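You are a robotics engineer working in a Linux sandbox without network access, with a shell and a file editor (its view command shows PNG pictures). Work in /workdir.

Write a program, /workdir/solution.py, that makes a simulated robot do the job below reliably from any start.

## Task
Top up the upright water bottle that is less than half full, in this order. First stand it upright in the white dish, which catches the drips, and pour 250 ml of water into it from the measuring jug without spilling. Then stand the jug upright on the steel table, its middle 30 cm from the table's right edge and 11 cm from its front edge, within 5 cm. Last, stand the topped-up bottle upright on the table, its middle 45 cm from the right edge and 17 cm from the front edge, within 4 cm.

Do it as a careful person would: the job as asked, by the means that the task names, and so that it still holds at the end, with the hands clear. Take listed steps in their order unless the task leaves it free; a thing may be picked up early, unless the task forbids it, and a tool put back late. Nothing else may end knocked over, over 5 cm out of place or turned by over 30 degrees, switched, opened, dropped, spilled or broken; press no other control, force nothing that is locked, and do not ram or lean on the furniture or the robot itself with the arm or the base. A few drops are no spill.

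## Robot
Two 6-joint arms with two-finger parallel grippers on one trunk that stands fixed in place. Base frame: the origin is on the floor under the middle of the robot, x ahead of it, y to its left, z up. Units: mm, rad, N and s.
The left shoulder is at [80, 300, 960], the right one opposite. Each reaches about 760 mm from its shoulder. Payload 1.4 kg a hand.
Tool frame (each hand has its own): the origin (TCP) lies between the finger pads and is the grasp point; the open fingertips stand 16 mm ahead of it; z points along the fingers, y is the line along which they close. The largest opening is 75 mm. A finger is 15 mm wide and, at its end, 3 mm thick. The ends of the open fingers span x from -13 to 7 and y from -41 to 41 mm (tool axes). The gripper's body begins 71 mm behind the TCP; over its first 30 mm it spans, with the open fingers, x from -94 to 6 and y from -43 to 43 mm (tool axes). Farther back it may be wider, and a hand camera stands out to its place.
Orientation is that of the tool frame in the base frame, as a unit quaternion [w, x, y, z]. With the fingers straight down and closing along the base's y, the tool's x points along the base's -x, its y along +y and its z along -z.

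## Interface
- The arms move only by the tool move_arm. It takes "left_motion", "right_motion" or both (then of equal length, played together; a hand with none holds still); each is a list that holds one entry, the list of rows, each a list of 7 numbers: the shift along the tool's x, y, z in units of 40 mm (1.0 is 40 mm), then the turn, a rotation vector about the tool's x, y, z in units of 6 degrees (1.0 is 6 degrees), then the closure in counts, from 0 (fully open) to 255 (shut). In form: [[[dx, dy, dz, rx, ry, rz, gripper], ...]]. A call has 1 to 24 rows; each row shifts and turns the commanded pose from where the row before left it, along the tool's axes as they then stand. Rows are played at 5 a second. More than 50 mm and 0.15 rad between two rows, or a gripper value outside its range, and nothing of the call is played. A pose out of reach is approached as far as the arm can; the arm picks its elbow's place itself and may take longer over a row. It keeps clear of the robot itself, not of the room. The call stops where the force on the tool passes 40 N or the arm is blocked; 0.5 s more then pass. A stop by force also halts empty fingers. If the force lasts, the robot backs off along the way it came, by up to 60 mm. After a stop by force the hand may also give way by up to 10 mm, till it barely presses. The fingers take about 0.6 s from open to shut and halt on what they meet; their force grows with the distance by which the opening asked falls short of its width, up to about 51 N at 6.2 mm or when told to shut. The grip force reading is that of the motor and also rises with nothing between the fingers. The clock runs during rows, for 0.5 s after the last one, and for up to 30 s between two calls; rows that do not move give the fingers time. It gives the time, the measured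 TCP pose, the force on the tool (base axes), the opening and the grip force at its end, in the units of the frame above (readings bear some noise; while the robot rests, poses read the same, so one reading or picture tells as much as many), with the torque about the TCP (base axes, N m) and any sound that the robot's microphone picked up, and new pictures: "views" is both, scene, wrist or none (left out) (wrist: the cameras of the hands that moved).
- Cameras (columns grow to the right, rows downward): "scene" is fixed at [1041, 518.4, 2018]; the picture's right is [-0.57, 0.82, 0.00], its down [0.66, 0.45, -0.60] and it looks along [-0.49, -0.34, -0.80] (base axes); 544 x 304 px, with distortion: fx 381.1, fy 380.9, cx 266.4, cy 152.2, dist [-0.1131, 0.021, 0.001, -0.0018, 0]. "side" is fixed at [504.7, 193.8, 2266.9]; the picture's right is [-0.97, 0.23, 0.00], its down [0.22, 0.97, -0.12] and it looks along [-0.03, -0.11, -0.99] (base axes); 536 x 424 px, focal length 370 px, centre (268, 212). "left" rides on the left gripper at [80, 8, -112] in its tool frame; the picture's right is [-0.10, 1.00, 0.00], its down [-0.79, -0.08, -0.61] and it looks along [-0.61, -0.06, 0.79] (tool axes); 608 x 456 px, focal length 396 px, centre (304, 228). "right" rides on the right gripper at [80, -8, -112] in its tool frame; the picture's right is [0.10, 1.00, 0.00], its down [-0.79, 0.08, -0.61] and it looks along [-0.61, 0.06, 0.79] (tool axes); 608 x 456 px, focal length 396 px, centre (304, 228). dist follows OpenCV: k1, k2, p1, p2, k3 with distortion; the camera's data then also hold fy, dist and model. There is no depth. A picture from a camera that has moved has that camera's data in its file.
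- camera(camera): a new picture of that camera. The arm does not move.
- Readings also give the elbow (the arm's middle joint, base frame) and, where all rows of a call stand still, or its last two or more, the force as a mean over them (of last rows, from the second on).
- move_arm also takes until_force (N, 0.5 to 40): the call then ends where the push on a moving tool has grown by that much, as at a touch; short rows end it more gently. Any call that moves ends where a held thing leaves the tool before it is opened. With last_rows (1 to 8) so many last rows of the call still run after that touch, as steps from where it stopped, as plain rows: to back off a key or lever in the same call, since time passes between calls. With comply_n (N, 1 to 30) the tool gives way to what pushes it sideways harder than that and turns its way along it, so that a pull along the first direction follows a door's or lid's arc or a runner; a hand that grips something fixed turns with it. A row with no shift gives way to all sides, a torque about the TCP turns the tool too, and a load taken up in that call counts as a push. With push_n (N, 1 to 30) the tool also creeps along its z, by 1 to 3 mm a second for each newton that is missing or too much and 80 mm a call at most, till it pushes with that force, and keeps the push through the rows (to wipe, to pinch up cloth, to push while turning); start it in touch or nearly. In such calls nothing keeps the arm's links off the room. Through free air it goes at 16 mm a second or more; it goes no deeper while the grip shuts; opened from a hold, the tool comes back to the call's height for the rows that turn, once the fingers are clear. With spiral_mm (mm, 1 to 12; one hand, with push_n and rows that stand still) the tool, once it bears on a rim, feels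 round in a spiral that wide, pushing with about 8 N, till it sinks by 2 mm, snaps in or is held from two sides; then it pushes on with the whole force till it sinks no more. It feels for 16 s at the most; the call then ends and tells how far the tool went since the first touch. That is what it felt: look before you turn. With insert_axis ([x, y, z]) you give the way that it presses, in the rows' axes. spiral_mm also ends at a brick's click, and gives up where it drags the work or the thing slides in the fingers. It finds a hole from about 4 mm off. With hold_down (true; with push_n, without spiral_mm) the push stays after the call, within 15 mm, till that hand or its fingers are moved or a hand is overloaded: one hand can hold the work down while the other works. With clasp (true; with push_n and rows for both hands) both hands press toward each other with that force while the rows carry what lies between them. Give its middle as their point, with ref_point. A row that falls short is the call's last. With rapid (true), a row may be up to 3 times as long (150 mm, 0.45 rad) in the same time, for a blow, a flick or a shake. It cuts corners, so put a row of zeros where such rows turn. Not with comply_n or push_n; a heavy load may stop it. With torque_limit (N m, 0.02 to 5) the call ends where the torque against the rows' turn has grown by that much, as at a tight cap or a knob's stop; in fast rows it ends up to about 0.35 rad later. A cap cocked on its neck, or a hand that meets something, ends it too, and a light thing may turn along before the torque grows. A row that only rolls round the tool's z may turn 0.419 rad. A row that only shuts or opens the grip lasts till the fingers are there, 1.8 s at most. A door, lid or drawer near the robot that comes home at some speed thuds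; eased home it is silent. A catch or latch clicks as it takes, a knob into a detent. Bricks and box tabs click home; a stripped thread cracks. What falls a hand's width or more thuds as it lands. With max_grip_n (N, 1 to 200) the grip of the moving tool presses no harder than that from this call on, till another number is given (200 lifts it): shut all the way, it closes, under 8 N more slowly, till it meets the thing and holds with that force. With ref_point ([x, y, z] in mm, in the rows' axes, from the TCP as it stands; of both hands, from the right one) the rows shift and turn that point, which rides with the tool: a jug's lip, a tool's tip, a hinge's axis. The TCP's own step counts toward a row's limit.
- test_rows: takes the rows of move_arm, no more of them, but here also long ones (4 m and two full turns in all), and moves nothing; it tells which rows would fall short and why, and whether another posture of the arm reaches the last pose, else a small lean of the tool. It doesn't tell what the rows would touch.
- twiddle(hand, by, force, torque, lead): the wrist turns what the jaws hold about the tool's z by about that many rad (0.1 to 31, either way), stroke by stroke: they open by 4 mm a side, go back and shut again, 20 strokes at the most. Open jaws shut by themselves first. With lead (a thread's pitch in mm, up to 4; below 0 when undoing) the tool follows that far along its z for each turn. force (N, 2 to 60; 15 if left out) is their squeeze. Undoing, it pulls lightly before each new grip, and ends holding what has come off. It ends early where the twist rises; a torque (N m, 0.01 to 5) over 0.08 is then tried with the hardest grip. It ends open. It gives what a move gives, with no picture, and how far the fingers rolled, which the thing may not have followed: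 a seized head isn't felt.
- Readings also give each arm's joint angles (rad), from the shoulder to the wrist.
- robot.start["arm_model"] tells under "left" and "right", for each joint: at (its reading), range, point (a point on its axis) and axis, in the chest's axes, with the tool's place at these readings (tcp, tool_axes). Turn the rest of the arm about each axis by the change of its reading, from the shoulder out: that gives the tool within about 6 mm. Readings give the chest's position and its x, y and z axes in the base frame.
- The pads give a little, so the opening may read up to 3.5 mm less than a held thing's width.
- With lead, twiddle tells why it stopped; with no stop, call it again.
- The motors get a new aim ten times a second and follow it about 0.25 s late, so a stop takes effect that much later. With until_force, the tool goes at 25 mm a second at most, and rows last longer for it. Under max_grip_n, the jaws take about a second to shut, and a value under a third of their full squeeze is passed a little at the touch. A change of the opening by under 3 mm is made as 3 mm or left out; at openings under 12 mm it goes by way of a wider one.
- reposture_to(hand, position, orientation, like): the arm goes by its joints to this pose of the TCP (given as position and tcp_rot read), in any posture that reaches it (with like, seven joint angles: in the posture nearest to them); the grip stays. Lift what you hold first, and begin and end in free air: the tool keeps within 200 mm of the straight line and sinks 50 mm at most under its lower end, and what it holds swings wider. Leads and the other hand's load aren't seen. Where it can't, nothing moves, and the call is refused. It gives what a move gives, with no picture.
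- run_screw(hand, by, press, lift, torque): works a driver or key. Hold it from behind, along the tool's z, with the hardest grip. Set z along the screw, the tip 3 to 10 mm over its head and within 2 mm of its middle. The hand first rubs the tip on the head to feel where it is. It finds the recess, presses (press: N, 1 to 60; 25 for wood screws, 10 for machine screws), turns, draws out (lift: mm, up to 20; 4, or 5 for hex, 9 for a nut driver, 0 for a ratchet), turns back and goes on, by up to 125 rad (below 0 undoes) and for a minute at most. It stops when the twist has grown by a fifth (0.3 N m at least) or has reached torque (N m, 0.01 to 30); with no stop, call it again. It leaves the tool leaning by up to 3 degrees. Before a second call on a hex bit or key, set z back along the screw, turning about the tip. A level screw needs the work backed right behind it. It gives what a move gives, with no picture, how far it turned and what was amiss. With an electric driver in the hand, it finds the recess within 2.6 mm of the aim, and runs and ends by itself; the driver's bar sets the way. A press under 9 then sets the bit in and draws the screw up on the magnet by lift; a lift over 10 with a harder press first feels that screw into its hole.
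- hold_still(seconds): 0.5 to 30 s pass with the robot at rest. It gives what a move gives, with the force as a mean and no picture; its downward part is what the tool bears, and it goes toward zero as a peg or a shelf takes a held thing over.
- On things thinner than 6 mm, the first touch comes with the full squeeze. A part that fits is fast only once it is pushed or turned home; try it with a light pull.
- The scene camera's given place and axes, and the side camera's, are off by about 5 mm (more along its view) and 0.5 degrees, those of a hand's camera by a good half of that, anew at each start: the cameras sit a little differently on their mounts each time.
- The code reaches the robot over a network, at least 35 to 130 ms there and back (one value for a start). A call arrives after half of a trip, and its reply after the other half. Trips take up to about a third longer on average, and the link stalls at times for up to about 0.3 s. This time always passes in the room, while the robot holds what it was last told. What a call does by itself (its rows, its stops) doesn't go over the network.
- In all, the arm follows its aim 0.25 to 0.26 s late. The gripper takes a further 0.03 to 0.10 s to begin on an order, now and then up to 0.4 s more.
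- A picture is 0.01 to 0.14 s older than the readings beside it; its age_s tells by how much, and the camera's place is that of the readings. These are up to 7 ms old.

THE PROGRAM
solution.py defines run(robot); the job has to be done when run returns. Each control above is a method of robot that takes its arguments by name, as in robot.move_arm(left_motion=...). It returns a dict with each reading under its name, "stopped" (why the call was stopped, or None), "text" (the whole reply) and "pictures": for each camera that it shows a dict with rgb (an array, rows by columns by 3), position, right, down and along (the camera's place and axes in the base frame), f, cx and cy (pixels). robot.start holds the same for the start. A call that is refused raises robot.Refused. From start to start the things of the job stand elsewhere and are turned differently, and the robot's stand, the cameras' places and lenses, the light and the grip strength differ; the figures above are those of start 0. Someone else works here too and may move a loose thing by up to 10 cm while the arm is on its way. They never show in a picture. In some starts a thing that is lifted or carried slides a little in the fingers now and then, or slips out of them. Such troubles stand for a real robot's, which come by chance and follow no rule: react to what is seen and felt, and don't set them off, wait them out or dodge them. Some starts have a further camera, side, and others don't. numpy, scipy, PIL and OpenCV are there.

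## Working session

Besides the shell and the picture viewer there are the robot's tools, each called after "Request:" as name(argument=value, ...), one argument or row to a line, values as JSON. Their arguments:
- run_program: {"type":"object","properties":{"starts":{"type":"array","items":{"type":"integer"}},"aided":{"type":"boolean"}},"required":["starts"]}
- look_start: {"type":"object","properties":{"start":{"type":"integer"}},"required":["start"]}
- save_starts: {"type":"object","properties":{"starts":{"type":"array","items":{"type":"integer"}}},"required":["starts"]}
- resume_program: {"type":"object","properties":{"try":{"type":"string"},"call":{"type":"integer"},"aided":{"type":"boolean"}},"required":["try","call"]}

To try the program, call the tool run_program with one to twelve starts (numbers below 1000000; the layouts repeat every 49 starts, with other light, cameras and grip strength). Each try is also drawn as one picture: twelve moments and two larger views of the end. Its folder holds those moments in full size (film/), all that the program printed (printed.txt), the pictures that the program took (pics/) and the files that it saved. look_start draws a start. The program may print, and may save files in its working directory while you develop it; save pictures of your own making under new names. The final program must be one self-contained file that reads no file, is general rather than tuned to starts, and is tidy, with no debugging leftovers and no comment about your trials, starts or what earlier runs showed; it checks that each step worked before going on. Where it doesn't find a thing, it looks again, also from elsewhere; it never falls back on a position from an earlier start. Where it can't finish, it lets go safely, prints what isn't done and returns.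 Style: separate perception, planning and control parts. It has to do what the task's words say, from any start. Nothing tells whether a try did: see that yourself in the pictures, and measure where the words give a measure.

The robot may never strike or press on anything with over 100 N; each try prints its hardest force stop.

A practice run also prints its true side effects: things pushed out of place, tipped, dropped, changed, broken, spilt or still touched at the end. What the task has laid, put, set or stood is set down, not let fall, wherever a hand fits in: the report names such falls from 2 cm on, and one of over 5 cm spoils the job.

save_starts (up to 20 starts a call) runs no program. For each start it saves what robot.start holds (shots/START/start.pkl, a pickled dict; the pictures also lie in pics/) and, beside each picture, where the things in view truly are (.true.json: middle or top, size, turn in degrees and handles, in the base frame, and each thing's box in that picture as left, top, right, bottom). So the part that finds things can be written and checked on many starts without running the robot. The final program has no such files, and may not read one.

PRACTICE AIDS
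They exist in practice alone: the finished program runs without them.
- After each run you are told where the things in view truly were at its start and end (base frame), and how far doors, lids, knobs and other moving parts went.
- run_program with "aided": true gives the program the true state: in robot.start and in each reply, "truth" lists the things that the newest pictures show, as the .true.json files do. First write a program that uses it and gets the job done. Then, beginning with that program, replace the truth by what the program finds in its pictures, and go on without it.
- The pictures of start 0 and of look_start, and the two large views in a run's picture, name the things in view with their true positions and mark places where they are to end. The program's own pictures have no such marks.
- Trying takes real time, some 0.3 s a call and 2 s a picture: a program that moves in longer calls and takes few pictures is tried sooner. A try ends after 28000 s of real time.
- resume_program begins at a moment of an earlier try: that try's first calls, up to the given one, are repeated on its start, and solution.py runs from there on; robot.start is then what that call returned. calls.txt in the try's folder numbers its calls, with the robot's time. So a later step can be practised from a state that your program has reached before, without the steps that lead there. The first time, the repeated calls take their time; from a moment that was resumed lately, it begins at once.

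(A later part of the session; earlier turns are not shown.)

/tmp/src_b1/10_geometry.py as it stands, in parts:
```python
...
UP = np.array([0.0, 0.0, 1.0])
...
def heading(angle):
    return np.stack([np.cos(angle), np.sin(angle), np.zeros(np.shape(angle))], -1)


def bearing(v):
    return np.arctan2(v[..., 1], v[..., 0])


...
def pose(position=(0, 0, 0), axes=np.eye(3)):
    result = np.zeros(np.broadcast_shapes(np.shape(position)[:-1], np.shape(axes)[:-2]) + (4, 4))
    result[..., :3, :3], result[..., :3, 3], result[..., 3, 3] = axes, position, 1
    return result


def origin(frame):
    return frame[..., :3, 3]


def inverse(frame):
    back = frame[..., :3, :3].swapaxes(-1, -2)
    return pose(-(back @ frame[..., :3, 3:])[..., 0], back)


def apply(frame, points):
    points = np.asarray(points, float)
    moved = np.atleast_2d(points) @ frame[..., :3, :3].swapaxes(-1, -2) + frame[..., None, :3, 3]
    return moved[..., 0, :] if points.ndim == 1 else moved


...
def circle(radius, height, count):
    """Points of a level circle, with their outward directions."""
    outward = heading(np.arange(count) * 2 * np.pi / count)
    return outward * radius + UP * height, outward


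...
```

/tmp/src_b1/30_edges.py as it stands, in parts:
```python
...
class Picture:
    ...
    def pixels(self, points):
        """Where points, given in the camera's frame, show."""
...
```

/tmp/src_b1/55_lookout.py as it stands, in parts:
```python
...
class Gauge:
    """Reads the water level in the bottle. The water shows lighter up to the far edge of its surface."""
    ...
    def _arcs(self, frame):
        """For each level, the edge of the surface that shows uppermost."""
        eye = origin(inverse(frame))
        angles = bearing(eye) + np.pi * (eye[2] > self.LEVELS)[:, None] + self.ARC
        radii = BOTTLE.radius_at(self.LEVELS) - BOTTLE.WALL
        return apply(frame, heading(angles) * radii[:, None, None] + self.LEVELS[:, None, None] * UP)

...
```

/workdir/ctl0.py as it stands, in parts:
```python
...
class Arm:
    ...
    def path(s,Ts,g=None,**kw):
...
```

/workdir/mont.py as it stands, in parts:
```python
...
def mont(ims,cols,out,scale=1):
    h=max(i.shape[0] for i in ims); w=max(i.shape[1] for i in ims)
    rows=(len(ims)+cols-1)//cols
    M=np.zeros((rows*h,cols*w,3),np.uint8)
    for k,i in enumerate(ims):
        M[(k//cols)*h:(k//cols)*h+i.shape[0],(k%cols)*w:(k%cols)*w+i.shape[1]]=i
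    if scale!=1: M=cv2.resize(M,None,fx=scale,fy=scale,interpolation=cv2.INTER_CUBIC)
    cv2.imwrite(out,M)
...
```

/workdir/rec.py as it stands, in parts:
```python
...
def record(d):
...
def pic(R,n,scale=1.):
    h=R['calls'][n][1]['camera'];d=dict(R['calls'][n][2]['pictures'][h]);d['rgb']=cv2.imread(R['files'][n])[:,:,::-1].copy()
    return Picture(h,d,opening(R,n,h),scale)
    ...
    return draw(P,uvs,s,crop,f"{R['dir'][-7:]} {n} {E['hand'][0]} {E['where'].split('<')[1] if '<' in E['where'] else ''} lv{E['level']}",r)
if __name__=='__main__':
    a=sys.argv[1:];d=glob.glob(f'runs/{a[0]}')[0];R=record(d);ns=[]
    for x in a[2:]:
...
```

```bash
cd /workdir; L(){ grep -v "   fit " runs/017_start$1/log.txt | sed 's/ dq\[[^]]*\]//; s/the commanded pose is now.*//' | cut -c1-200; }; L 21 | awk '($1>=366&&$1<=378)||($1>=496&&$1<=548)' | grep -v " pic " ; cat runs/017_start21/printed.txt | cut -c1-150
```

```text
366  346.4  2750s   r 2 move<take<take_jug<g miss[-2. -2. -3.] w41.6 g0.1 F[-6. -1. -3.] W0.0 lead8 
367  348.2  2755s   r 1 settle<take<take_jug<g miss[ 0. -1. -3.] w41.9 g0.1 F[-6. -0. -2.] W0.0 lead7 
368  349.0  2758s   r 1 settle<take<take_jug<g miss[ 0. -1. -3.] w41.6 g0.1 F[-2. -1. -1.] W0.0 lead5 
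369  349.7  2764s   r 1 settle<take<take_jug<g miss[ 1. -1. -1.] w41.6 g0.1 F[-2. -0.  2.] W0.0 lead4 
370  350.7  2778s   r 5 take<take_jug<g<run miss[2. 1. 0.] w9.9 g58.0 F[-3. -1. -0.] W0.0 lead4 
371  352.5  2790s   r 4 lift<take_jug<g<run miss[1. 2. 3.] w9.9 g58.0 F[-5.  0. -7.] W6.6 lead53 
372  353.9  2815s   r 3 move<lift<take_jug<g miss[ 5.  5. 33.] w0.0 g43.1 F[-0. -0.  0.] W6.6 lead53 stopped in row 3 (right hand): the held thing left the tool; 
372  355.8  2815s RAISED Setback('the right arm stopped: stopped in row 3 (right hand): the held thing left the tool; 
372  355.8  2815s FREE_HANDS
373  355.8  2820s   r 1 free<free_hands<g<run miss[0. 0. 0.] w0.0 g42.9 F[0. 0. 0.] W0.0 lead0 
374  356.5  2828s   r 2 let_go<free<free_hands<g miss[0. 1. 1.] w42.2 g0.1 F[ 0. -0. -0.] W0.0 lead0 
375  357.9  2838s   r 6 move<let_go<free<free_hands miss[ 3.  0. -4.] w42.2 g0.0 F[ 6. -2.  1.] W0.0 lead0 
375  359.7  2838s FIND_THINGS
376  359.7  2863s   r 16 travel<go<view<seek miss[ 2.  1. -7.] w74.9 g0.1 F[-1. -2. -2.] W0.0 lead0 
377  364.0  2866s TURN_JUG
378  364.0  2890s   l 5 travel<go<watch<take miss[-2.  3.  6.] w74.9 g0.1 F[-6.  1. -4.] W0.0 lead0 
496  495.4  4007s   r rep move<lead<_aim<_stream miss[-2. -0.  3.] w8.6 g58.0 F[-1. -1. -8.] W5.8 lead86 
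497  496.3  4016s    POUR tilt 52.7/53.0 dry 44 water 472 poured 92 lip [-3.6  1.7 12. ]
498  496.3  4041s   r rep move<lead<_aim<_stream miss[-2. -0.  2.] w8.6 g57.8 F[-2. -3. -9.] W5.8 lead84 
499  497.2  4048s    POUR tilt 53.5/53.7 dry 44 water 472 poured 110 lip [-3.7  1.9 10.6]
500  497.2  4077s   r rep move<lead<_aim<_stream miss[-1. -2.  1.] w8.6 g58.3 F[-1. -2. -7.] W5.6 lead80 
501  498.1  4082s    POUR tilt 54.4/54.0 dry 44 water 472 poured 126 lip [-4.   1.6 10.8]
502  498.1  4104s   r rep move<lead<_aim<_stream miss[-3. -1.  4.] w8.6 g58.3 F[ -6.  -3. -11.] W5.5 lead77 
503  499.0  4109s    POUR tilt 54.9/55.1 dry 44 water 472 poured 137 lip [-3.6  1.8 12.3]
504  499.0  4127s   r rep move<lead<_aim<_stream miss[-1. -1.  1.] w8.6 g58.2 F[ -7.  -3. -12.] W5.4 lead73 
505  499.9  4131s    POUR tilt 55.7/55.6 dry 44 water 472 poured 152 lip [-4.1  0.5 10.1]
506  499.9  4146s   r rep move<lead<_aim<_stream miss[-1. -0. -1.] w8.6 g57.6 F[-3. -4. -9.] W5.2 lead70 
507  500.9  4149s    POUR tilt 56.4/56.3 dry 44 water 472 poured 163 lip [-3.2  0.5  8.3]
508  500.9  4161s   r rep move<lead<_aim<_stream miss[ 0. -0.  2.] w8.6 g57.6 F[-4. -3. -9.] W5.1 lead69 
509  501.8  4166s    POUR tilt 57.2/57.1 dry 44 water 472 poured 183 lip [-3.4 -0.9 10.3]
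510  501.8  4179s   r rep move<lead<_aim<_stream miss[ 0. -1.  1.] w8.6 g57.9 F[ 2.  0. -5.] W4.9 lead65 
511  502.7  4183s    POUR tilt 57.8/57.8 dry 44 water 472 poured 198 lip [-4.  -0.9  9.3]
512  502.7  4207s   r 1 move<lead<_aim<_stream miss[  0.  -1. -30.] w8.6 g58.2 F[ 0. -1. -1.] W4.8 lead63 stopped in row 1 (right hand): the arm was blocked; 
512  504.1  4207s RAISED Setback('the right arm stopped: stopped in row 1 (right hand): the arm was blocked; 
513  504.1  4248s   r 7 move<lead<_aim<run miss[  4.   3. -22.] w8.6 g57.7 F[ 0. -1. -2.] W4.8 lead60 stopped in row 7 (right hand): the arm was blocked; 
513  506.6  4248s RAISED Setback('the right arm stopped: stopped in row 7 (right hand): the arm was blocked; 
513  506.6  4248s FREE_HANDS
514  506.6  4293s   r 17 move<lead<put<free miss[21.  8. -3.] w8.6 g58.2 F[ 0.  1. -2.] W4.8 lead45 stopped in row 17 (right hand): the arm was blocked; 
515  511.1  4310s   r 7 move<lead<put<free miss[ 2. -3. -2.] w8.6 g58.1 F[ 1. -1. -0.] W4.8 lead47 stopped in row 7 (right hand): the arm was blocked; 
516  513.6  4327s   r 7 move<lead<put<free miss[ 2. -4. -5.] w8.6 g58.5 F[-1. -0. -0.] W4.8 lead47 stopped in row 7 (right hand): the arm was blocked; 
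516  516.1  4327s POUR
517  516.1  4369s   l 24 travel<go<watch<_watch miss[ 4. -1. -4.] w74.9 g0.2 F[ 2. -0.  1.] W0.0 lead0 
519  522.2  4474s   r 23 move<lead<carry<_approach miss[-10.  -5.  10.] w8.6 g57.6 F[ -2.  -2. -10.] W4.8 lead59 
520  528.5  4518s   r 2 settle<carry<_approach<run miss[-13.  -4.  22.] w8.3 g57.8 F[-4. -2. -8.] W4.8 lead50 
521  529.5  4569s   r 3 settle<carry<_approach<run miss[-4. -1.  9.] w8.3 g57.4 F[-5. -2. -8.] W4.8 lead35 
523  530.7  4665s   l 5 travel<go<watch<_watch miss[ 1.  0. -1.] w74.9 g0.0 F[ 2. -2.  2.] W0.0 lead0 
525  533.9  4710s   r 4 move<lead<_aim<_approach miss[-3.  1. 13.] w8.3 g58.2 F[-4. -3. -8.] W4.8 lead29 
526  536.4  4714s _STREAM
527  536.4  4719s    POUR tilt 65.7/66.2 dry 76 water 96 poured 198 lip [-2.9 -1.8 21. ]
528  536.4  4738s   r 3 move<lead<_aim<_stream miss[-2.  0.  7.] w8.3 g57.8 F[-4. -3. -7.] W4.8 lead22 
529  537.8  4746s    POUR tilt 69.7/69.5 dry 76 water 96 poured 198 lip [-2.5 -0.8 14.2]
530  537.8  4762s   r 3 move<lead<_aim<_stream miss[-2. -0.  3.] w8.3 g57.9 F[ -7.  -6. -10.] W4.8 lead18 
531  539.1  4766s    POUR tilt 73.7/73.8 dry 76 water 96 poured 245 lip [-3.8  0.3 10.7]
531  539.1  4766s _PAUSE
532  539.1  4783s   r 3 move<lead<_aim<_pause miss[1. 3. 0.] w8.3 g58.5 F[-2.  0. -5.] W4.3 lead17 
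533  540.4  4791s   r 1 move<lead<_aim<_pause miss[3. 1. 0.] w8.3 g57.8 F[ 4.  3. -0.] W4.3 lead17 
534  541.2  4796s    POUR tilt 66.7/66.6 dry 71 water 96 poured 245 lip [-2.8 -4.9  7.4]
535  541.2  4807s   r 1 move<lead<_aim<_pause miss[2. 0. 0.] w8.3 g58.0 F[ 4.  3. -0.] W4.3 lead16 
536  542.1  4811s    POUR tilt 66.7/66.6 dry 71 water 96 poured 245 lip [-3.1 -3.2  8.5]
537  542.1  4826s   r 4 move<lead<_aim<run miss[1. 1. 0.] w8.3 g58.2 F[3. 2. 0.] W4.3 lead17 
538  543.6  4839s   r 4 move<lead<_aim<run miss[-1.  0.  0.] w8.3 g58.6 F[ 2.  0. -2.] W4.3 lead18 
538  545.0  4839s STAND_JUG
539  545.0  4856s   l 7 travel<go<watch<stand_jug miss[3. 5. 1.] w74.9 g0.0 F[-3.  6. -3.] W0.0 lead0 
541  547.3  4901s   r 18 move<lead<carry<hover miss[10. -1. 26.] w0.0 g45.0 F[ 1. -0.  0.] W4.3 lead15 stopped in row 18 (right hand): the held thing left the tool; 
541  552.6  4901s RAISED Setback('the right arm stopped: stopped in row 18 (right hand): the held thing left the tool; 
541  552.6  4901s FREE_HANDS
542  552.6  4911s   r 1 free<free_hands<g<run miss[0. 0. 0.] w0.0 g45.1 F[ 0. -0. -1.] W0.0 lead0 
543  553.4  4919s   r 2 let_go<free<free_hands<g miss[0. 0. 0.] w41.9 g0.0 F[-0.  0.  0.] W0.0 lead0 
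544  554.7  4928s   r 6 move<let_go<free<free_hands miss[ 2. -0.  2.] w41.9 g0.0 F[4. 0. 1.] W0.0 lead0 
544  556.5  4928s FREE_HANDS
544  556.5  4928s EXTRA
545  556.5  4940s   r 11 travel<go<view<run miss[-1. -1. -1.] w74.9 g0.0 F[-3.  3. -3.] W0.0 lead0 
546  559.5  4943s END
Setback: the level in the bottle doesn't rise
Setback: the right arm stopped: stopped in row 3 (right hand): the arm was blocked; the commanded pose is now the measured one
Setback: the level in the bottle doesn't rise
Setback: the right arm stopped: stopped in row 3 (right hand): the arm was blocked; the commanded pose is now the measured one
Setback: the level in the bottle doesn't rise
Setback: the right arm stopped: stopped in row 5 (right hand): the arm was blocked; the commanded pose is now the measured one
Setback: the right arm stopped: stopped in row 3 (right hand): the held thing left the tool; the commanded pose is now the measured one
Setback: the right arm stopped: stopped in row 3 (right hand): the arm was blocked; the commanded pose is now the measured one
Setback: the right arm stopped: stopped in row 3 (right hand): the arm was blocked; the commanded pose is now the measured one
Setback: the right arm stopped: stopped in row 7 (right hand): the arm was blocked; the commanded pose is now the measured one
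Setback: the right arm stopped: stopped in row 17 (right hand): the arm was blocked; the commanded pose is now the measured one
Setback: the right arm stopped: stopped in row 7 (right hand): the arm was blocked; the commanded pose is now the measured one
Setback: the right arm stopped: stopped in row 7 (right hand): the arm was blocked; the commanded pose is now the measured one
Setback: the right arm stopped: stopped in row 18 (right hand): the held thing left the tool; the commanded pose is now the measured one
Not done: standing the jug at its place; standing the bottle at its place
clock 560 real 4943
```

```bash
cd /workdir; export OMP_NUM_THREADS=1 OPENBLAS_NUM_THREADS=1; ls runs/017_start21 runs/017_start21/film; python3 rec.py 017_start21 3 511 518 522 527 531 536 540 546
```

```text
runs/017_start21:
calls.txt
film
film.png
log.txt
pics
printed.txt
rec.pkl
solution.py

runs/017_start21/film:
00_0s.png
01_27s.png
02_63s.png
03_84s.png
04_106s.png
05_132s.png
06_185s.png
07_230s.png
08_285s.png
09_351s.png
10_494s.png
11_560s.png
```

View /workdir/v/a.png

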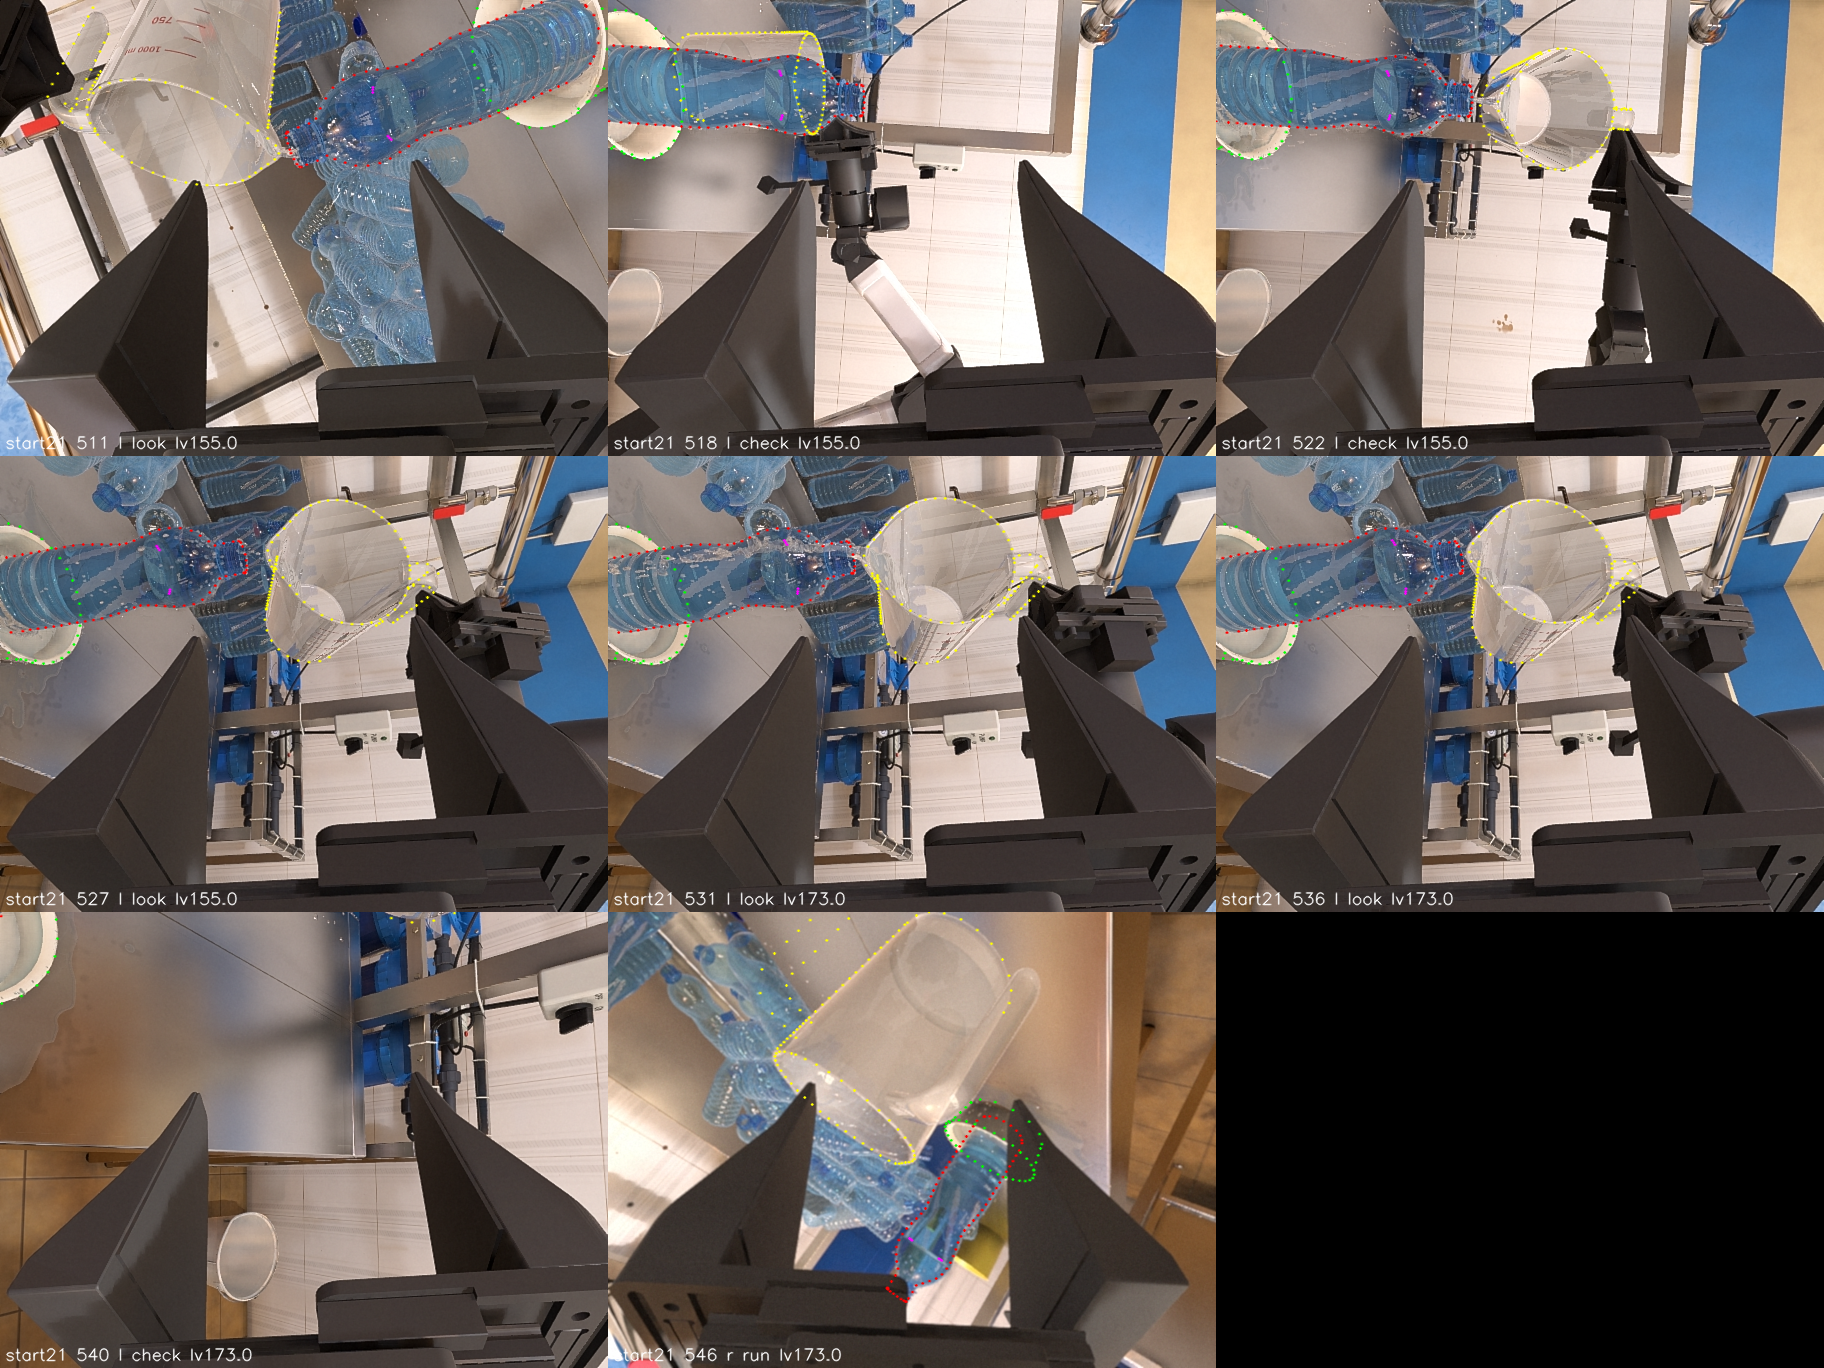

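View /workdir/runs/017_start21/film.png

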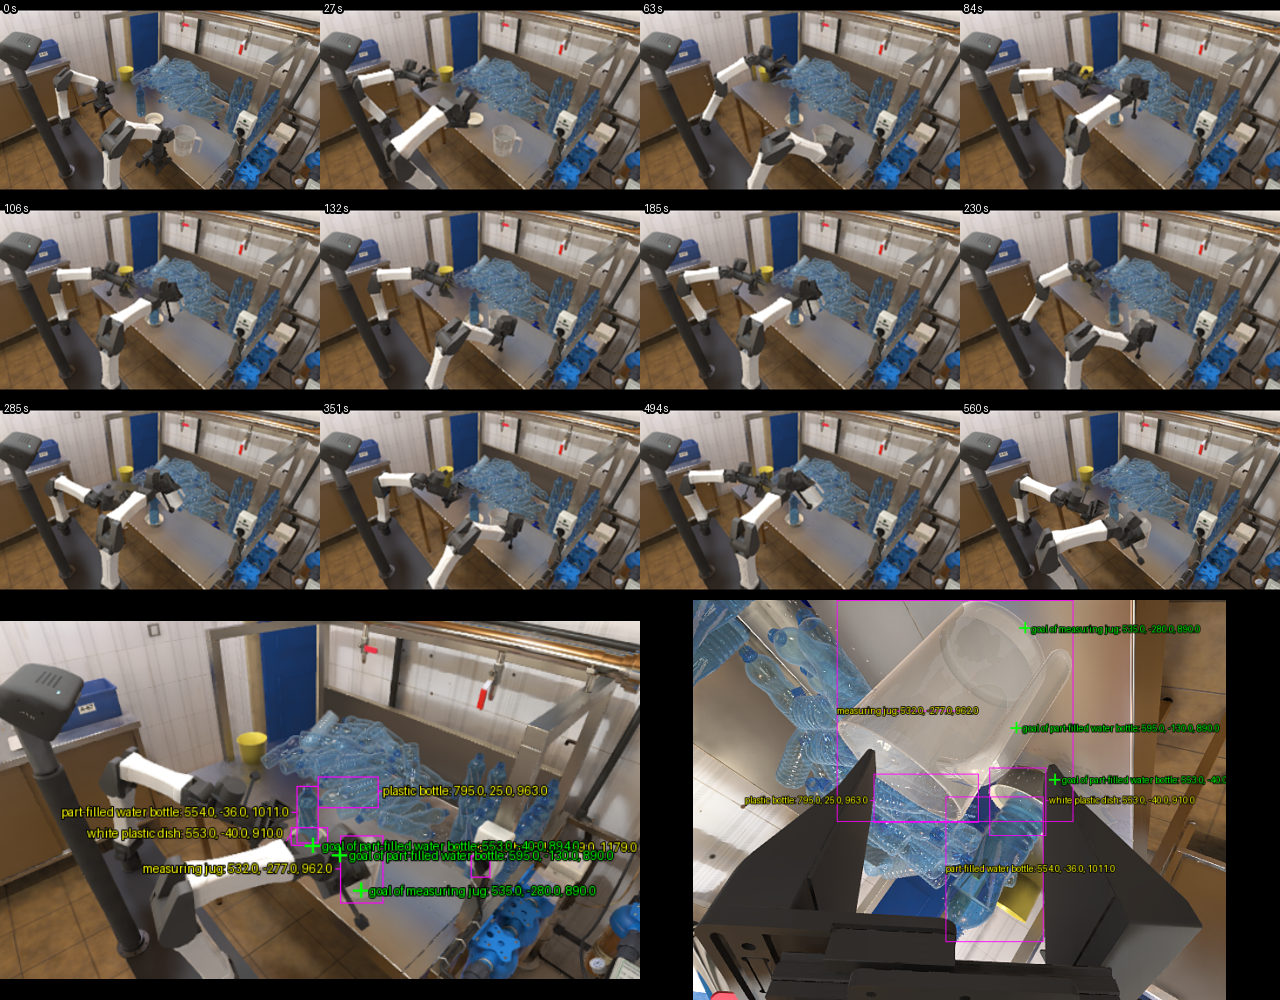

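```bash
cd /workdir; L(){ grep -v "   fit " runs/017_start$1/log.txt | sed 's/ dq\[[^]]*\]//; s/the commanded pose is now.*//' | cut -c1-190; }; L 35 | awk '($1>=384&&$1<=500)' | grep -v " pic " | grep -v "rep move<lead<_aim<_stream" | cut -c1-170
```

```text
384  366.5  3244s    POUR tilt 33.4/33.2 dry 31 water 714 poured 23 lip [-3.4  2.1 20.8]
386  367.4  3256s    POUR tilt 35.5/35.4 dry 31 water 714 poured 23 lip [-2.5  2.9 21.5]
388  368.4  3274s    POUR tilt 37.5/37.3 dry 31 water 714 poured 23 lip [-3.5  2.3 17.4]
390  369.4  3291s    POUR tilt 39.4/39.4 dry 31 water 714 poured 23 lip [-3.7  0.6 16.9]
392  370.4  3309s    POUR tilt 41.2/41.4 dry 31 water 714 poured 23 lip [-3.8  1.1 14.6]
394  371.4  3325s    POUR tilt 43.0/42.9 dry 31 water 714 poured 23 lip [-3.9  0.2 10.8]
396  372.3  3343s    POUR tilt 44.7/45.0 dry 31 water 714 poured 23 lip [-3.   0.4  9. ]
398  373.3  3361s    POUR tilt 46.3/46.1 dry 31 water 714 poured 23 lip [-3.7 -0.8 13.2]
400  374.3  3376s    POUR tilt 47.8/47.6 dry 31 water 714 poured 23 lip [-3.7 -0.  10.3]
402  375.3  3392s    POUR tilt 49.3/49.6 dry 31 water 714 poured 23 lip [-3.   0.7  7.5]
404  376.2  3413s    POUR tilt 50.7/50.7 dry 31 water 714 poured 23 lip [-4.2  0.6 10.7]
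406  377.2  3435s    POUR tilt 52.1/51.7 dry 31 water 714 poured 90 lip [-3.9  0.1 11.4]
408  378.2  3455s    POUR tilt 52.1/52.0 dry 31 water 714 poured 82 lip [-3.4  0.3  9.3]
410  379.1  3472s    POUR tilt 52.1/52.2 dry 31 water 714 poured 87 lip [-3.5  0.8  8.5]
412  380.1  3492s    POUR tilt 53.5/53.6 dry 31 water 714 poured 100 lip [-3.1 -0.2  7.7]
414  381.1  3513s    POUR tilt 54.5/54.3 dry 31 water 714 poured 112 lip [-3.8  0.   7.8]
416  382.1  3532s    POUR tilt 55.3/55.5 dry 31 water 714 poured 132 lip [-4.9  0.7  7.6]
418  383.1  3550s    POUR tilt 56.0/55.9 dry 31 water 714 poured 145 lip [-3.5  1.2  7.2]
419  383.1  3564s   r 1 move<lead<_aim<_stream miss[-0. -1. -2.] w9.7 g52.7 F[ -8.  -4. -12.] W5.9 lead64 
420  384.0  3569s    POUR tilt 56.7/56.8 dry 31 water 714 poured 161 lip [-4.2  1.8  6.1]
421  384.0  3585s   r 1 move<lead<_aim<_stream miss[-0. -1. -1.] w9.7 g53.6 F[ -4.  -2. -10.] W5.7 lead63 
422  385.0  3589s    POUR tilt 57.4/57.4 dry 31 water 714 poured 169 lip [-4.1  1.6  7.3]
423  385.0  3605s   r 1 move<lead<_aim<_stream miss[-1. -0.  1.] w9.5 g53.6 F[-4. -3. -9.] W5.7 lead62 
424  385.9  3612s    POUR tilt 58.3/58.5 dry 31 water 714 poured 215 lip [-3.9  0.5  9.6]
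425  385.9  3646s   r 1 move<lead<_aim<_stream miss[ -2.   0. -26.] w9.7 g53.2 F[-0. -0. -1.] W5.2 lead57 stopped in row 1 (right hand): the arm was blocked; 
425  387.4  3646s RAISED Setback('the right arm stopped: stopped in row 1 (right hand): the arm was blocked; 
426  387.4  3695s   r 6 move<lead<_aim<run miss[ 3.  2. -9.] w9.9 g53.0 F[-1. -1. -2.] W5.2 lead60 stopped in row 6 (right hand): the arm was blocked; 
426  389.7  3695s RAISED Setback('the right arm stopped: stopped in row 6 (right hand): the arm was blocked; 
426  389.7  3695s FREE_HANDS
427  389.7  3763s   r 18 move<lead<put<free miss[21. 11. 40.] w9.5 g52.9 F[-2.  1. -2.] W5.2 lead49 
428  394.0  3771s   r 3 move<lead<put<free miss[23. 11. 39.] w9.5 g52.8 F[ 3.  0. -2.] W5.2 lead49 
429  395.2  3781s   r 4 let_go<put<free<free_hands miss[19.  9.  4.] w9.5 g53.3 F[-1.  0. -4.] W0.0 lead0 
430  396.6  3789s   r 2 let_go<put<free<free_hands miss[21. 10. 11.] w41.7 g0.1 F[-0.  0. -2.] W0.0 lead0 
431  397.8  3797s   r 6 move<let_go<put<free miss[25. 11. 20.] w41.7 g0.0 F[ 4. -1. -1.] W0.0 lead0 
431  399.6  3797s FIND_THINGS
432  399.6  3813s   r 14 travel<go<view<seek miss[11.  5. 31.] w74.6 g0.1 F[ 0. -0.  0.] W0.0 lead0 
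433  403.4  3816s TAKE_JUG
434  403.4  3830s   l 8 travel<go<watch<take miss[-3. -1.  4.] w75.0 g0.1 F[-9.  2. -7.] W0.0 lead0 
435  407.0  3845s   r 14 travel<go<take<take_jug miss[24. 12. 37.] w41.7 g0.0 F[1. 0. 1.] W0.0 lead0 
438  410.4  3864s   r 8 move<take<take_jug<g miss[ 8. -1. 16.] w41.7 g0.1 F[-10.  -1.  -1.] W0.0 lead33 
441  413.9  3881s   r 3 move<take<take_jug<g miss[ 6.  2. 10.] w41.7 g0.0 F[ 2. -0.  1.] W0.0 lead45 
442  416.3  3884s   r 1 settle<take<take_jug<g miss[ 2.  1. -0.] w41.7 g0.1 F[3. 0. 1.] W0.0 lead53 
443  417.1  3895s   r 5 take<take_jug<g<run miss[ 2. -0. -1.] w7.5 g52.8 F[ 2. -1.  2.] W0.0 lead53 
444  418.9  3909s   r 4 lift<take_jug<g<run miss[3. 1. 3.] w7.5 g53.5 F[-0. -0. -3.] W4.6 lead23 
445  420.3  3920s   r 3 move<lift<take_jug<g miss[ -2.  -0. -23.] w7.1 g53.3 F[-0. -0. -9.] W4.6 lead22 
446  421.5  3947s   r 2 lift<take_jug<g<run miss[16.  2. 25.] w0.0 g40.8 F[-0.  1.  0.] W2.0 lead9 stopped in row 2 (right hand): the held thing left the tool; 
446  423.0  3947s RAISED Setback('the right arm stopped: stopped in row 2 (right hand): the held thing left the tool; 
446  423.0  3947s FREE_HANDS
447  423.0  3960s   r 1 free<free_hands<g<run miss[-0. -0.  1.] w0.0 g40.7 F[-0. -1. -0.] W0.0 lead0 
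448  423.8  3982s   r 2 let_go<free<free_hands<g miss[-0. -0.  1.] w42.3 g0.0 F[-0.  0.  0.] W0.0 lead0 
449  425.0  3997s   r 6 move<let_go<free<free_hands miss[ 1.  2. -7.] w42.3 g0.0 F[ 9. -0.  1.] W0.0 lead0 
449  426.8  3997s FIND_THINGS
450  426.8  4040s   r 17 travel<go<view<seek miss[-2. -1.  4.] w75.0 g0.1 F[-2. -2. -1.] W0.0 lead0 
451  431.6  4047s TAKE_JUG
452  431.6  4071s   l 1 travel<go<watch<take miss[-5. -0.  6.] w75.0 g0.1 F[-8.  1. -7.] W0.0 lead0 
453  434.6  4108s   r 16 travel<go<take<take_jug miss[ 0.  4. 12.] w42.0 g0.0 F[ 4. -2.  2.] W0.0 lead0 
456  439.0  4135s   r 7 move<take<take_jug<g miss[-2. -5. -1.] w42.0 g0.1 F[-2. -1. -1.] W0.0 lead10 
459  442.0  4156s   r 2 move<take<take_jug<g miss[-0. -3. -3.] w42.0 g0.0 F[-14.  -1.  -1.] W0.0 lead9 
460  444.0  4161s   r 1 settle<take<take_jug<g miss[-0. -1. -3.] w42.0 g0.2 F[-10.  -1.  -1.] W0.0 lead7 
461  444.8  4171s   r 5 take<take_jug<g<run miss[ 0. -2. -3.] w9.7 g52.5 F[-5. -0. -0.] W0.0 lead7 
462  446.6  4181s   r 4 lift<take_jug<g<run miss[1. 0. 0.] w9.7 g53.6 F[-9. -0. -6.] W4.6 lead31 
463  448.0  4195s   r 3 move<lift<take_jug<g miss[  1.   2. -10.] w9.7 g52.7 F[ 1. -0. -6.] W4.6 lead31 
464  449.2  4199s   r 1 lift<take_jug<g<run miss[ 2.  2. -6.] w9.7 g53.3 F[-7. -0. -6.] W5.0 lead34 
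465  450.0  4201s POUR
466  450.0  4221s   l 9 travel<go<watch<_watch miss[3. 1. 3.] w75.0 g0.0 F[4. 0. 3.] W0.0 lead0 
468  454.3  4245s   r 15 move<lead<carry<_approach miss[ 7.  5. -5.] w9.7 g52.8 F[ 7.  2. -1.] W5.0 lead53 
469  459.0  4249s   r 1 settle<carry<_approach<run miss[ 2.  3. -3.] w9.7 g52.8 F[ 7.  1. -2.] W5.0 lead57 
471  459.8  4264s   l 6 travel<go<watch<_watch miss[-1.  1.  2.] w75.0 g0.0 F[5. 1. 4.] W0.0 lead0 
473  463.2  4286s   r 3 move<lead<_aim<_approach miss[ -0.  -4. -37.] w9.7 g52.8 F[-1.  0. -1.] W5.0 lead58 stopped in row 3 (right hand): the arm was blocked; 
473  466.2  4286s RAISED Setback('the right arm stopped: stopped in row 3 (right hand): the arm was blocked; 
473  466.2  4286s FREE_HANDS
474  466.2  4321s   r 14 move<lead<put<free miss[21. 11. 37.] w9.7 g52.9 F[ 0.  1. -3.] W5.0 lead44 
475  469.7  4327s   r 3 move<lead<put<free miss[22. 11. 39.] w9.7 g53.3 F[-1.  0. -3.] W5.0 lead44 
476  470.9  4334s   r 4 let_go<put<free<free_hands miss[18.  8. -1.] w9.7 g53.1 F[-5.  1. -3.] W0.0 lead0 
477  472.4  4340s   r 2 let_go<put<free<free_hands miss[21. 10.  9.] w41.7 g0.0 F[ 0. -0. -3.] W0.0 lead0 
478  473.6  4348s   r 6 move<let_go<put<free miss[24. 12. 20.] w41.7 g0.1 F[ 5.  0. -0.] W0.0 lead0 
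478  475.4  4348s FIND_THINGS
479  475.4  4362s   r 14 travel<go<view<seek miss[11.  5. 27.] w74.6 g0.0 F[-7. -1. -6.] W0.0 lead0 
480  479.0  4367s TAKE_JUG
481  479.0  4382s   l 6 travel<go<watch<take miss[-1.  3.  3.] w75.0 g0.1 F[ 1. -1.  1.] W0.0 lead0 
482  482.5  4397s   r 14 travel<go<take<take_jug miss[22. 12. 35.] w41.7 g0.1 F[0. 0. 2.] W0.0 lead0 
485  485.9  4428s   r 8 move<take<take_jug<g miss[ 6. -1. 16.] w41.7 g0.0 F[-9. -2. -1.] W0.0 lead31 
488  488.9  4458s   r 3 move<take<take_jug<g miss[ 5.  3. 13.] w41.7 g0.0 F[ 0. -1.  2.] W0.0 lead42 
489  491.2  4467s   r 2 settle<take<take_jug<g miss[2. 1. 3.] w41.7 g0.0 F[0. 1. 4.] W0.0 lead52 
490  492.2  4474s   r 1 settle<take<take_jug<g miss[-1.  1. -4.] w41.7 g0.0 F[-0.  0.  1.] W0.0 lead54 
491  493.0  4481s   r 1 settle<take<take_jug<g miss[-1.  0. -4.] w41.7 g0.0 F[-5. -0. -1.] W0.0 lead52 
492  493.8  4496s   r 5 take<take_jug<g<run miss[-1. -1. -5.] w7.5 g52.7 F[ 0. -0.  0.] W0.0 lead52 
493  495.6  4511s   r 4 lift<take_jug<g<run miss[-0.  1. -1.] w7.5 g52.7 F[-2. -1. -4.] W4.6 lead22 
494  497.0  4523s   r 3 move<lift<take_jug<g miss[ -5.  -2. -23.] w7.3 g52.8 F[ 2.  0. -9.] W4.6 lead21 
495  498.2  4553s   r 2 lift<take_jug<g<run miss[11.  2. 21.] w0.0 g37.4 F[0. 0. 0.] W2.1 lead10 stopped in row 2 (right hand): the held thing left the tool; 
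495  499.7  4553s RAISED Setback('the right arm stopped: stopped in row 2 (right hand): the held thing left the tool; 
495  499.7  4553s FREE_HANDS
496  499.7  4572s   r 1 free<free_hands<g<run miss[-0.  0. -0.] w0.0 g37.4 F[-1.  0.  0.] W0.0 lead0 
497  500.5  4602s   r 2 let_go<free<free_hands<g miss[-0.  0. -0.] w42.2 g0.0 F[-1. -0. -0.] W0.0 lead0 
498  501.9  4625s   r 6 move<let_go<free<free_hands miss[ 1.  2. -5.] w42.2 g0.1 F[ 5.  0. -1.] W0.0 lead0 
498  503.7  4625s FIND_THINGS
499  503.7  4661s   r 16 travel<go<view<seek miss[-0. -1.  2.] w75.0 g0.1 F[-4. -1. -5.] W0.0 lead0 
500  508.1  4667s TAKE_JUG
```

```bash
cd /workdir; export OMP_NUM_THREADS=1 OPENBLAS_NUM_THREADS=1; cat > strip.py <<'E'
from rec import *
def rectified(P,F,s=2.,w=40,z0=40,z1=262):
    """the plane through the bottle's axis that faces the camera"""
    eye=origin(inverse(F));side=heading(bearing(eye)+np.pi/2)
    u,z=np.meshgrid(np.arange(-w,w,1/s),np.arange(z1,z0,-1/s))
    pts=u[...,None]*side+z[...,None]*UP
    uv=P.pixels(apply(F,pts.reshape(-1,3))).reshape(*u.shape,2).astype(np.float32)
    im=cv2.remap(P.rgb[:,:,::-1],uv,None,cv2.INTER_CUBIC)
    def to(p):
        n=heading(bearing(eye));t=(-eye@n)/((p-eye)@n);q=eye+(p-eye)*t[:,None]
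        return np.c_[(q@side+w)*s,(z1-q[:,2])*s]
    return im,to
def strip(R,ns,s=2.,levels=None):
    ims=[]
    for k,n in enumerate(ns):
        P=pic(R,n);E=R['est'][n];F=inverse(E['cam'])@E['poses']['bottle'];im,to=rectified(P,F,s)
        lv=E['level'] if levels is None else levels[k]
        for p in to(Gauge()._arcs(np.eye(4)@pose(-origin(inverse(F))))[int(lv-12)][[0,-1]]+origin(inverse(F))):cv2.circle(im,tuple(np.int32(p)),2,(0,0,255),-1)
        cv2.putText(im,f"{n} {lv:.0f}",(2,im.shape[0]-6),0,.45,(0,255,255),1,cv2.LINE_AA);ims.append(im)
    return ims
def pours(R):
    runs=[]
    for n,E in R['est'].items():
        if E['where'].startswith('_approach'):runs.append([n])
        elif E['where'].startswith('_look'):runs[-1].append(n)
    return runs
if __name__=='__main__':
    a=sys.argv[1:];R=record(glob.glob(f'runs/{a[0]}')[0]);ps=pours(R);print([(p[0],p[-1],R['est'][p[-1]]['level']) for p in ps])
    ns=ps[int(a[1])];ns=ns[:1]+ns[1:][-int(a[2]):]
    mont(strip(R,ns),12,'v/a.png',1)
E
python3 - <<'E'
import sys;sys.path.insert(0,'/workdir')
from rec import *
R=record('runs/017_start1')
for t in R['calls'][max(R['est'])][2]['truth']:print(t)
E
python3 strip.py 017_start35 2 35
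```

```text
{'name': 'part-filled water bottle', 'centre': [682.0, -28.0, 1007.0], 'size': [65.0, 62.0, 234.0], 'yaw': -167.0, 'tilt': 0, 'foot_top_z': [890.0, 1124.0]}
{'name': 'dish', 'top': [589.0, 27.0, 894.0], 'size': [74.0, 74.0], 'yaw': -89.0}
{'name': 'measuring jug', 'centre': [641.0, -194.0, 962.0], 'size': [173.0, 120.0, 145.0], 'yaw': -68.0, 'tilt': 0, 'foot_top_z': [890.0, 1035.0], 'handles': [[671.0, -268.0, 970.0]]}
{'name': 'filling table apron', 'top': [635.0, 170.0, 890.0], 'size': [1100.0, 200.0], 'yaw': -90.0}
{'name': 'pump switch', 'centre': [684.0, -469.0, 1179.0], 'handles': [[677.0, -470.0, 1178.0]], 'moves': 'turns', 'axis': [1.0, 0.0, 0.0], 'pivot': [695.0, -470.0, 1178.0], 'now': -0.0, 'shut_open': [0.0, 90.0]}
{'name': 'white plastic dish', 'centre': [589.0, 27.0, 910.0], 'size': [122.0, 119.0, 41.0], 'yaw': -89.0, 'tilt': 0, 'foot_top_z': [890.0, 931.0]}
{'name': 'plastic bottle', 'centre': [895.0, 125.0, 963.0], 'size': [65.0, 62.0, 234.0], 'yaw': -107.0, 'tilt': 114, 'foot_top_z': [875.0, 1051.0]}
{'name': 'water bottle', 'centre': [963.0, -392.0, 957.0], 'size': [65.0, 62.0, 234.0], 'yaw': -8.0, 'tilt': 0, 'foot_top_z': [840.0, 1074.0]}
{'name': 'bottle cap', 'centre': [946.0, -264.0, 847.0], 'size': [32.0, 31.0, 14.0], 'yaw': -90.0, 'tilt': 0, 'foot_top_z': [840.0, 853.0]}
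{'name': 'water bottle', 'centre': [966.0, -459.0, 1007.0], 'size': [65.0, 62.0, 234.0], 'yaw': 145.0, 'tilt': 0, 'foot_top_z': [890.0, 1124.0]}
{'name': 'sediment filter bowl', 'centre': [714.0, -577.0, 756.0], 'size': [100.0, 100.0, 265.0], 'yaw': -90.0, 'tilt': 180, 'foot_top_z': [623.0, 888.0]}
{'name': 'bottle cap', 'centre': [945.0, -228.0, 847.0], 'size': [32.0, 31.0, 14.0], 'yaw': -90.0, 'tilt': 0, 'foot_top_z': [840.0, 853.0]}
{'name': 'plastic bottle', 'centre': [980.0, 265.0, 1032.0], 'size': [65.0, 62.0, 234.0], 'yaw': -97.0, 'tilt': 93, 'foot_top_z': [983.0, 1082.0]}
[(82, 119, np.float64(76.0)), (182, 216, np.float64(76.0)), (276, 311, np.float64(80.0)), (373, 424, np.float64(162.0)), (536, 537, np.float64(162.0)), (593, 594, np.float64(162.0))]
```

```bash
cd /workdir; export OMP_NUM_THREADS=1 OPENBLAS_NUM_THREADS=1; python3 strip.py 017_start35 3 35
```

```text
[(82, 119, np.float64(76.0)), (182, 216, np.float64(76.0)), (276, 311, np.float64(80.0)), (373, 424, np.float64(162.0)), (536, 537, np.float64(162.0)), (593, 594, np.float64(162.0))]
```

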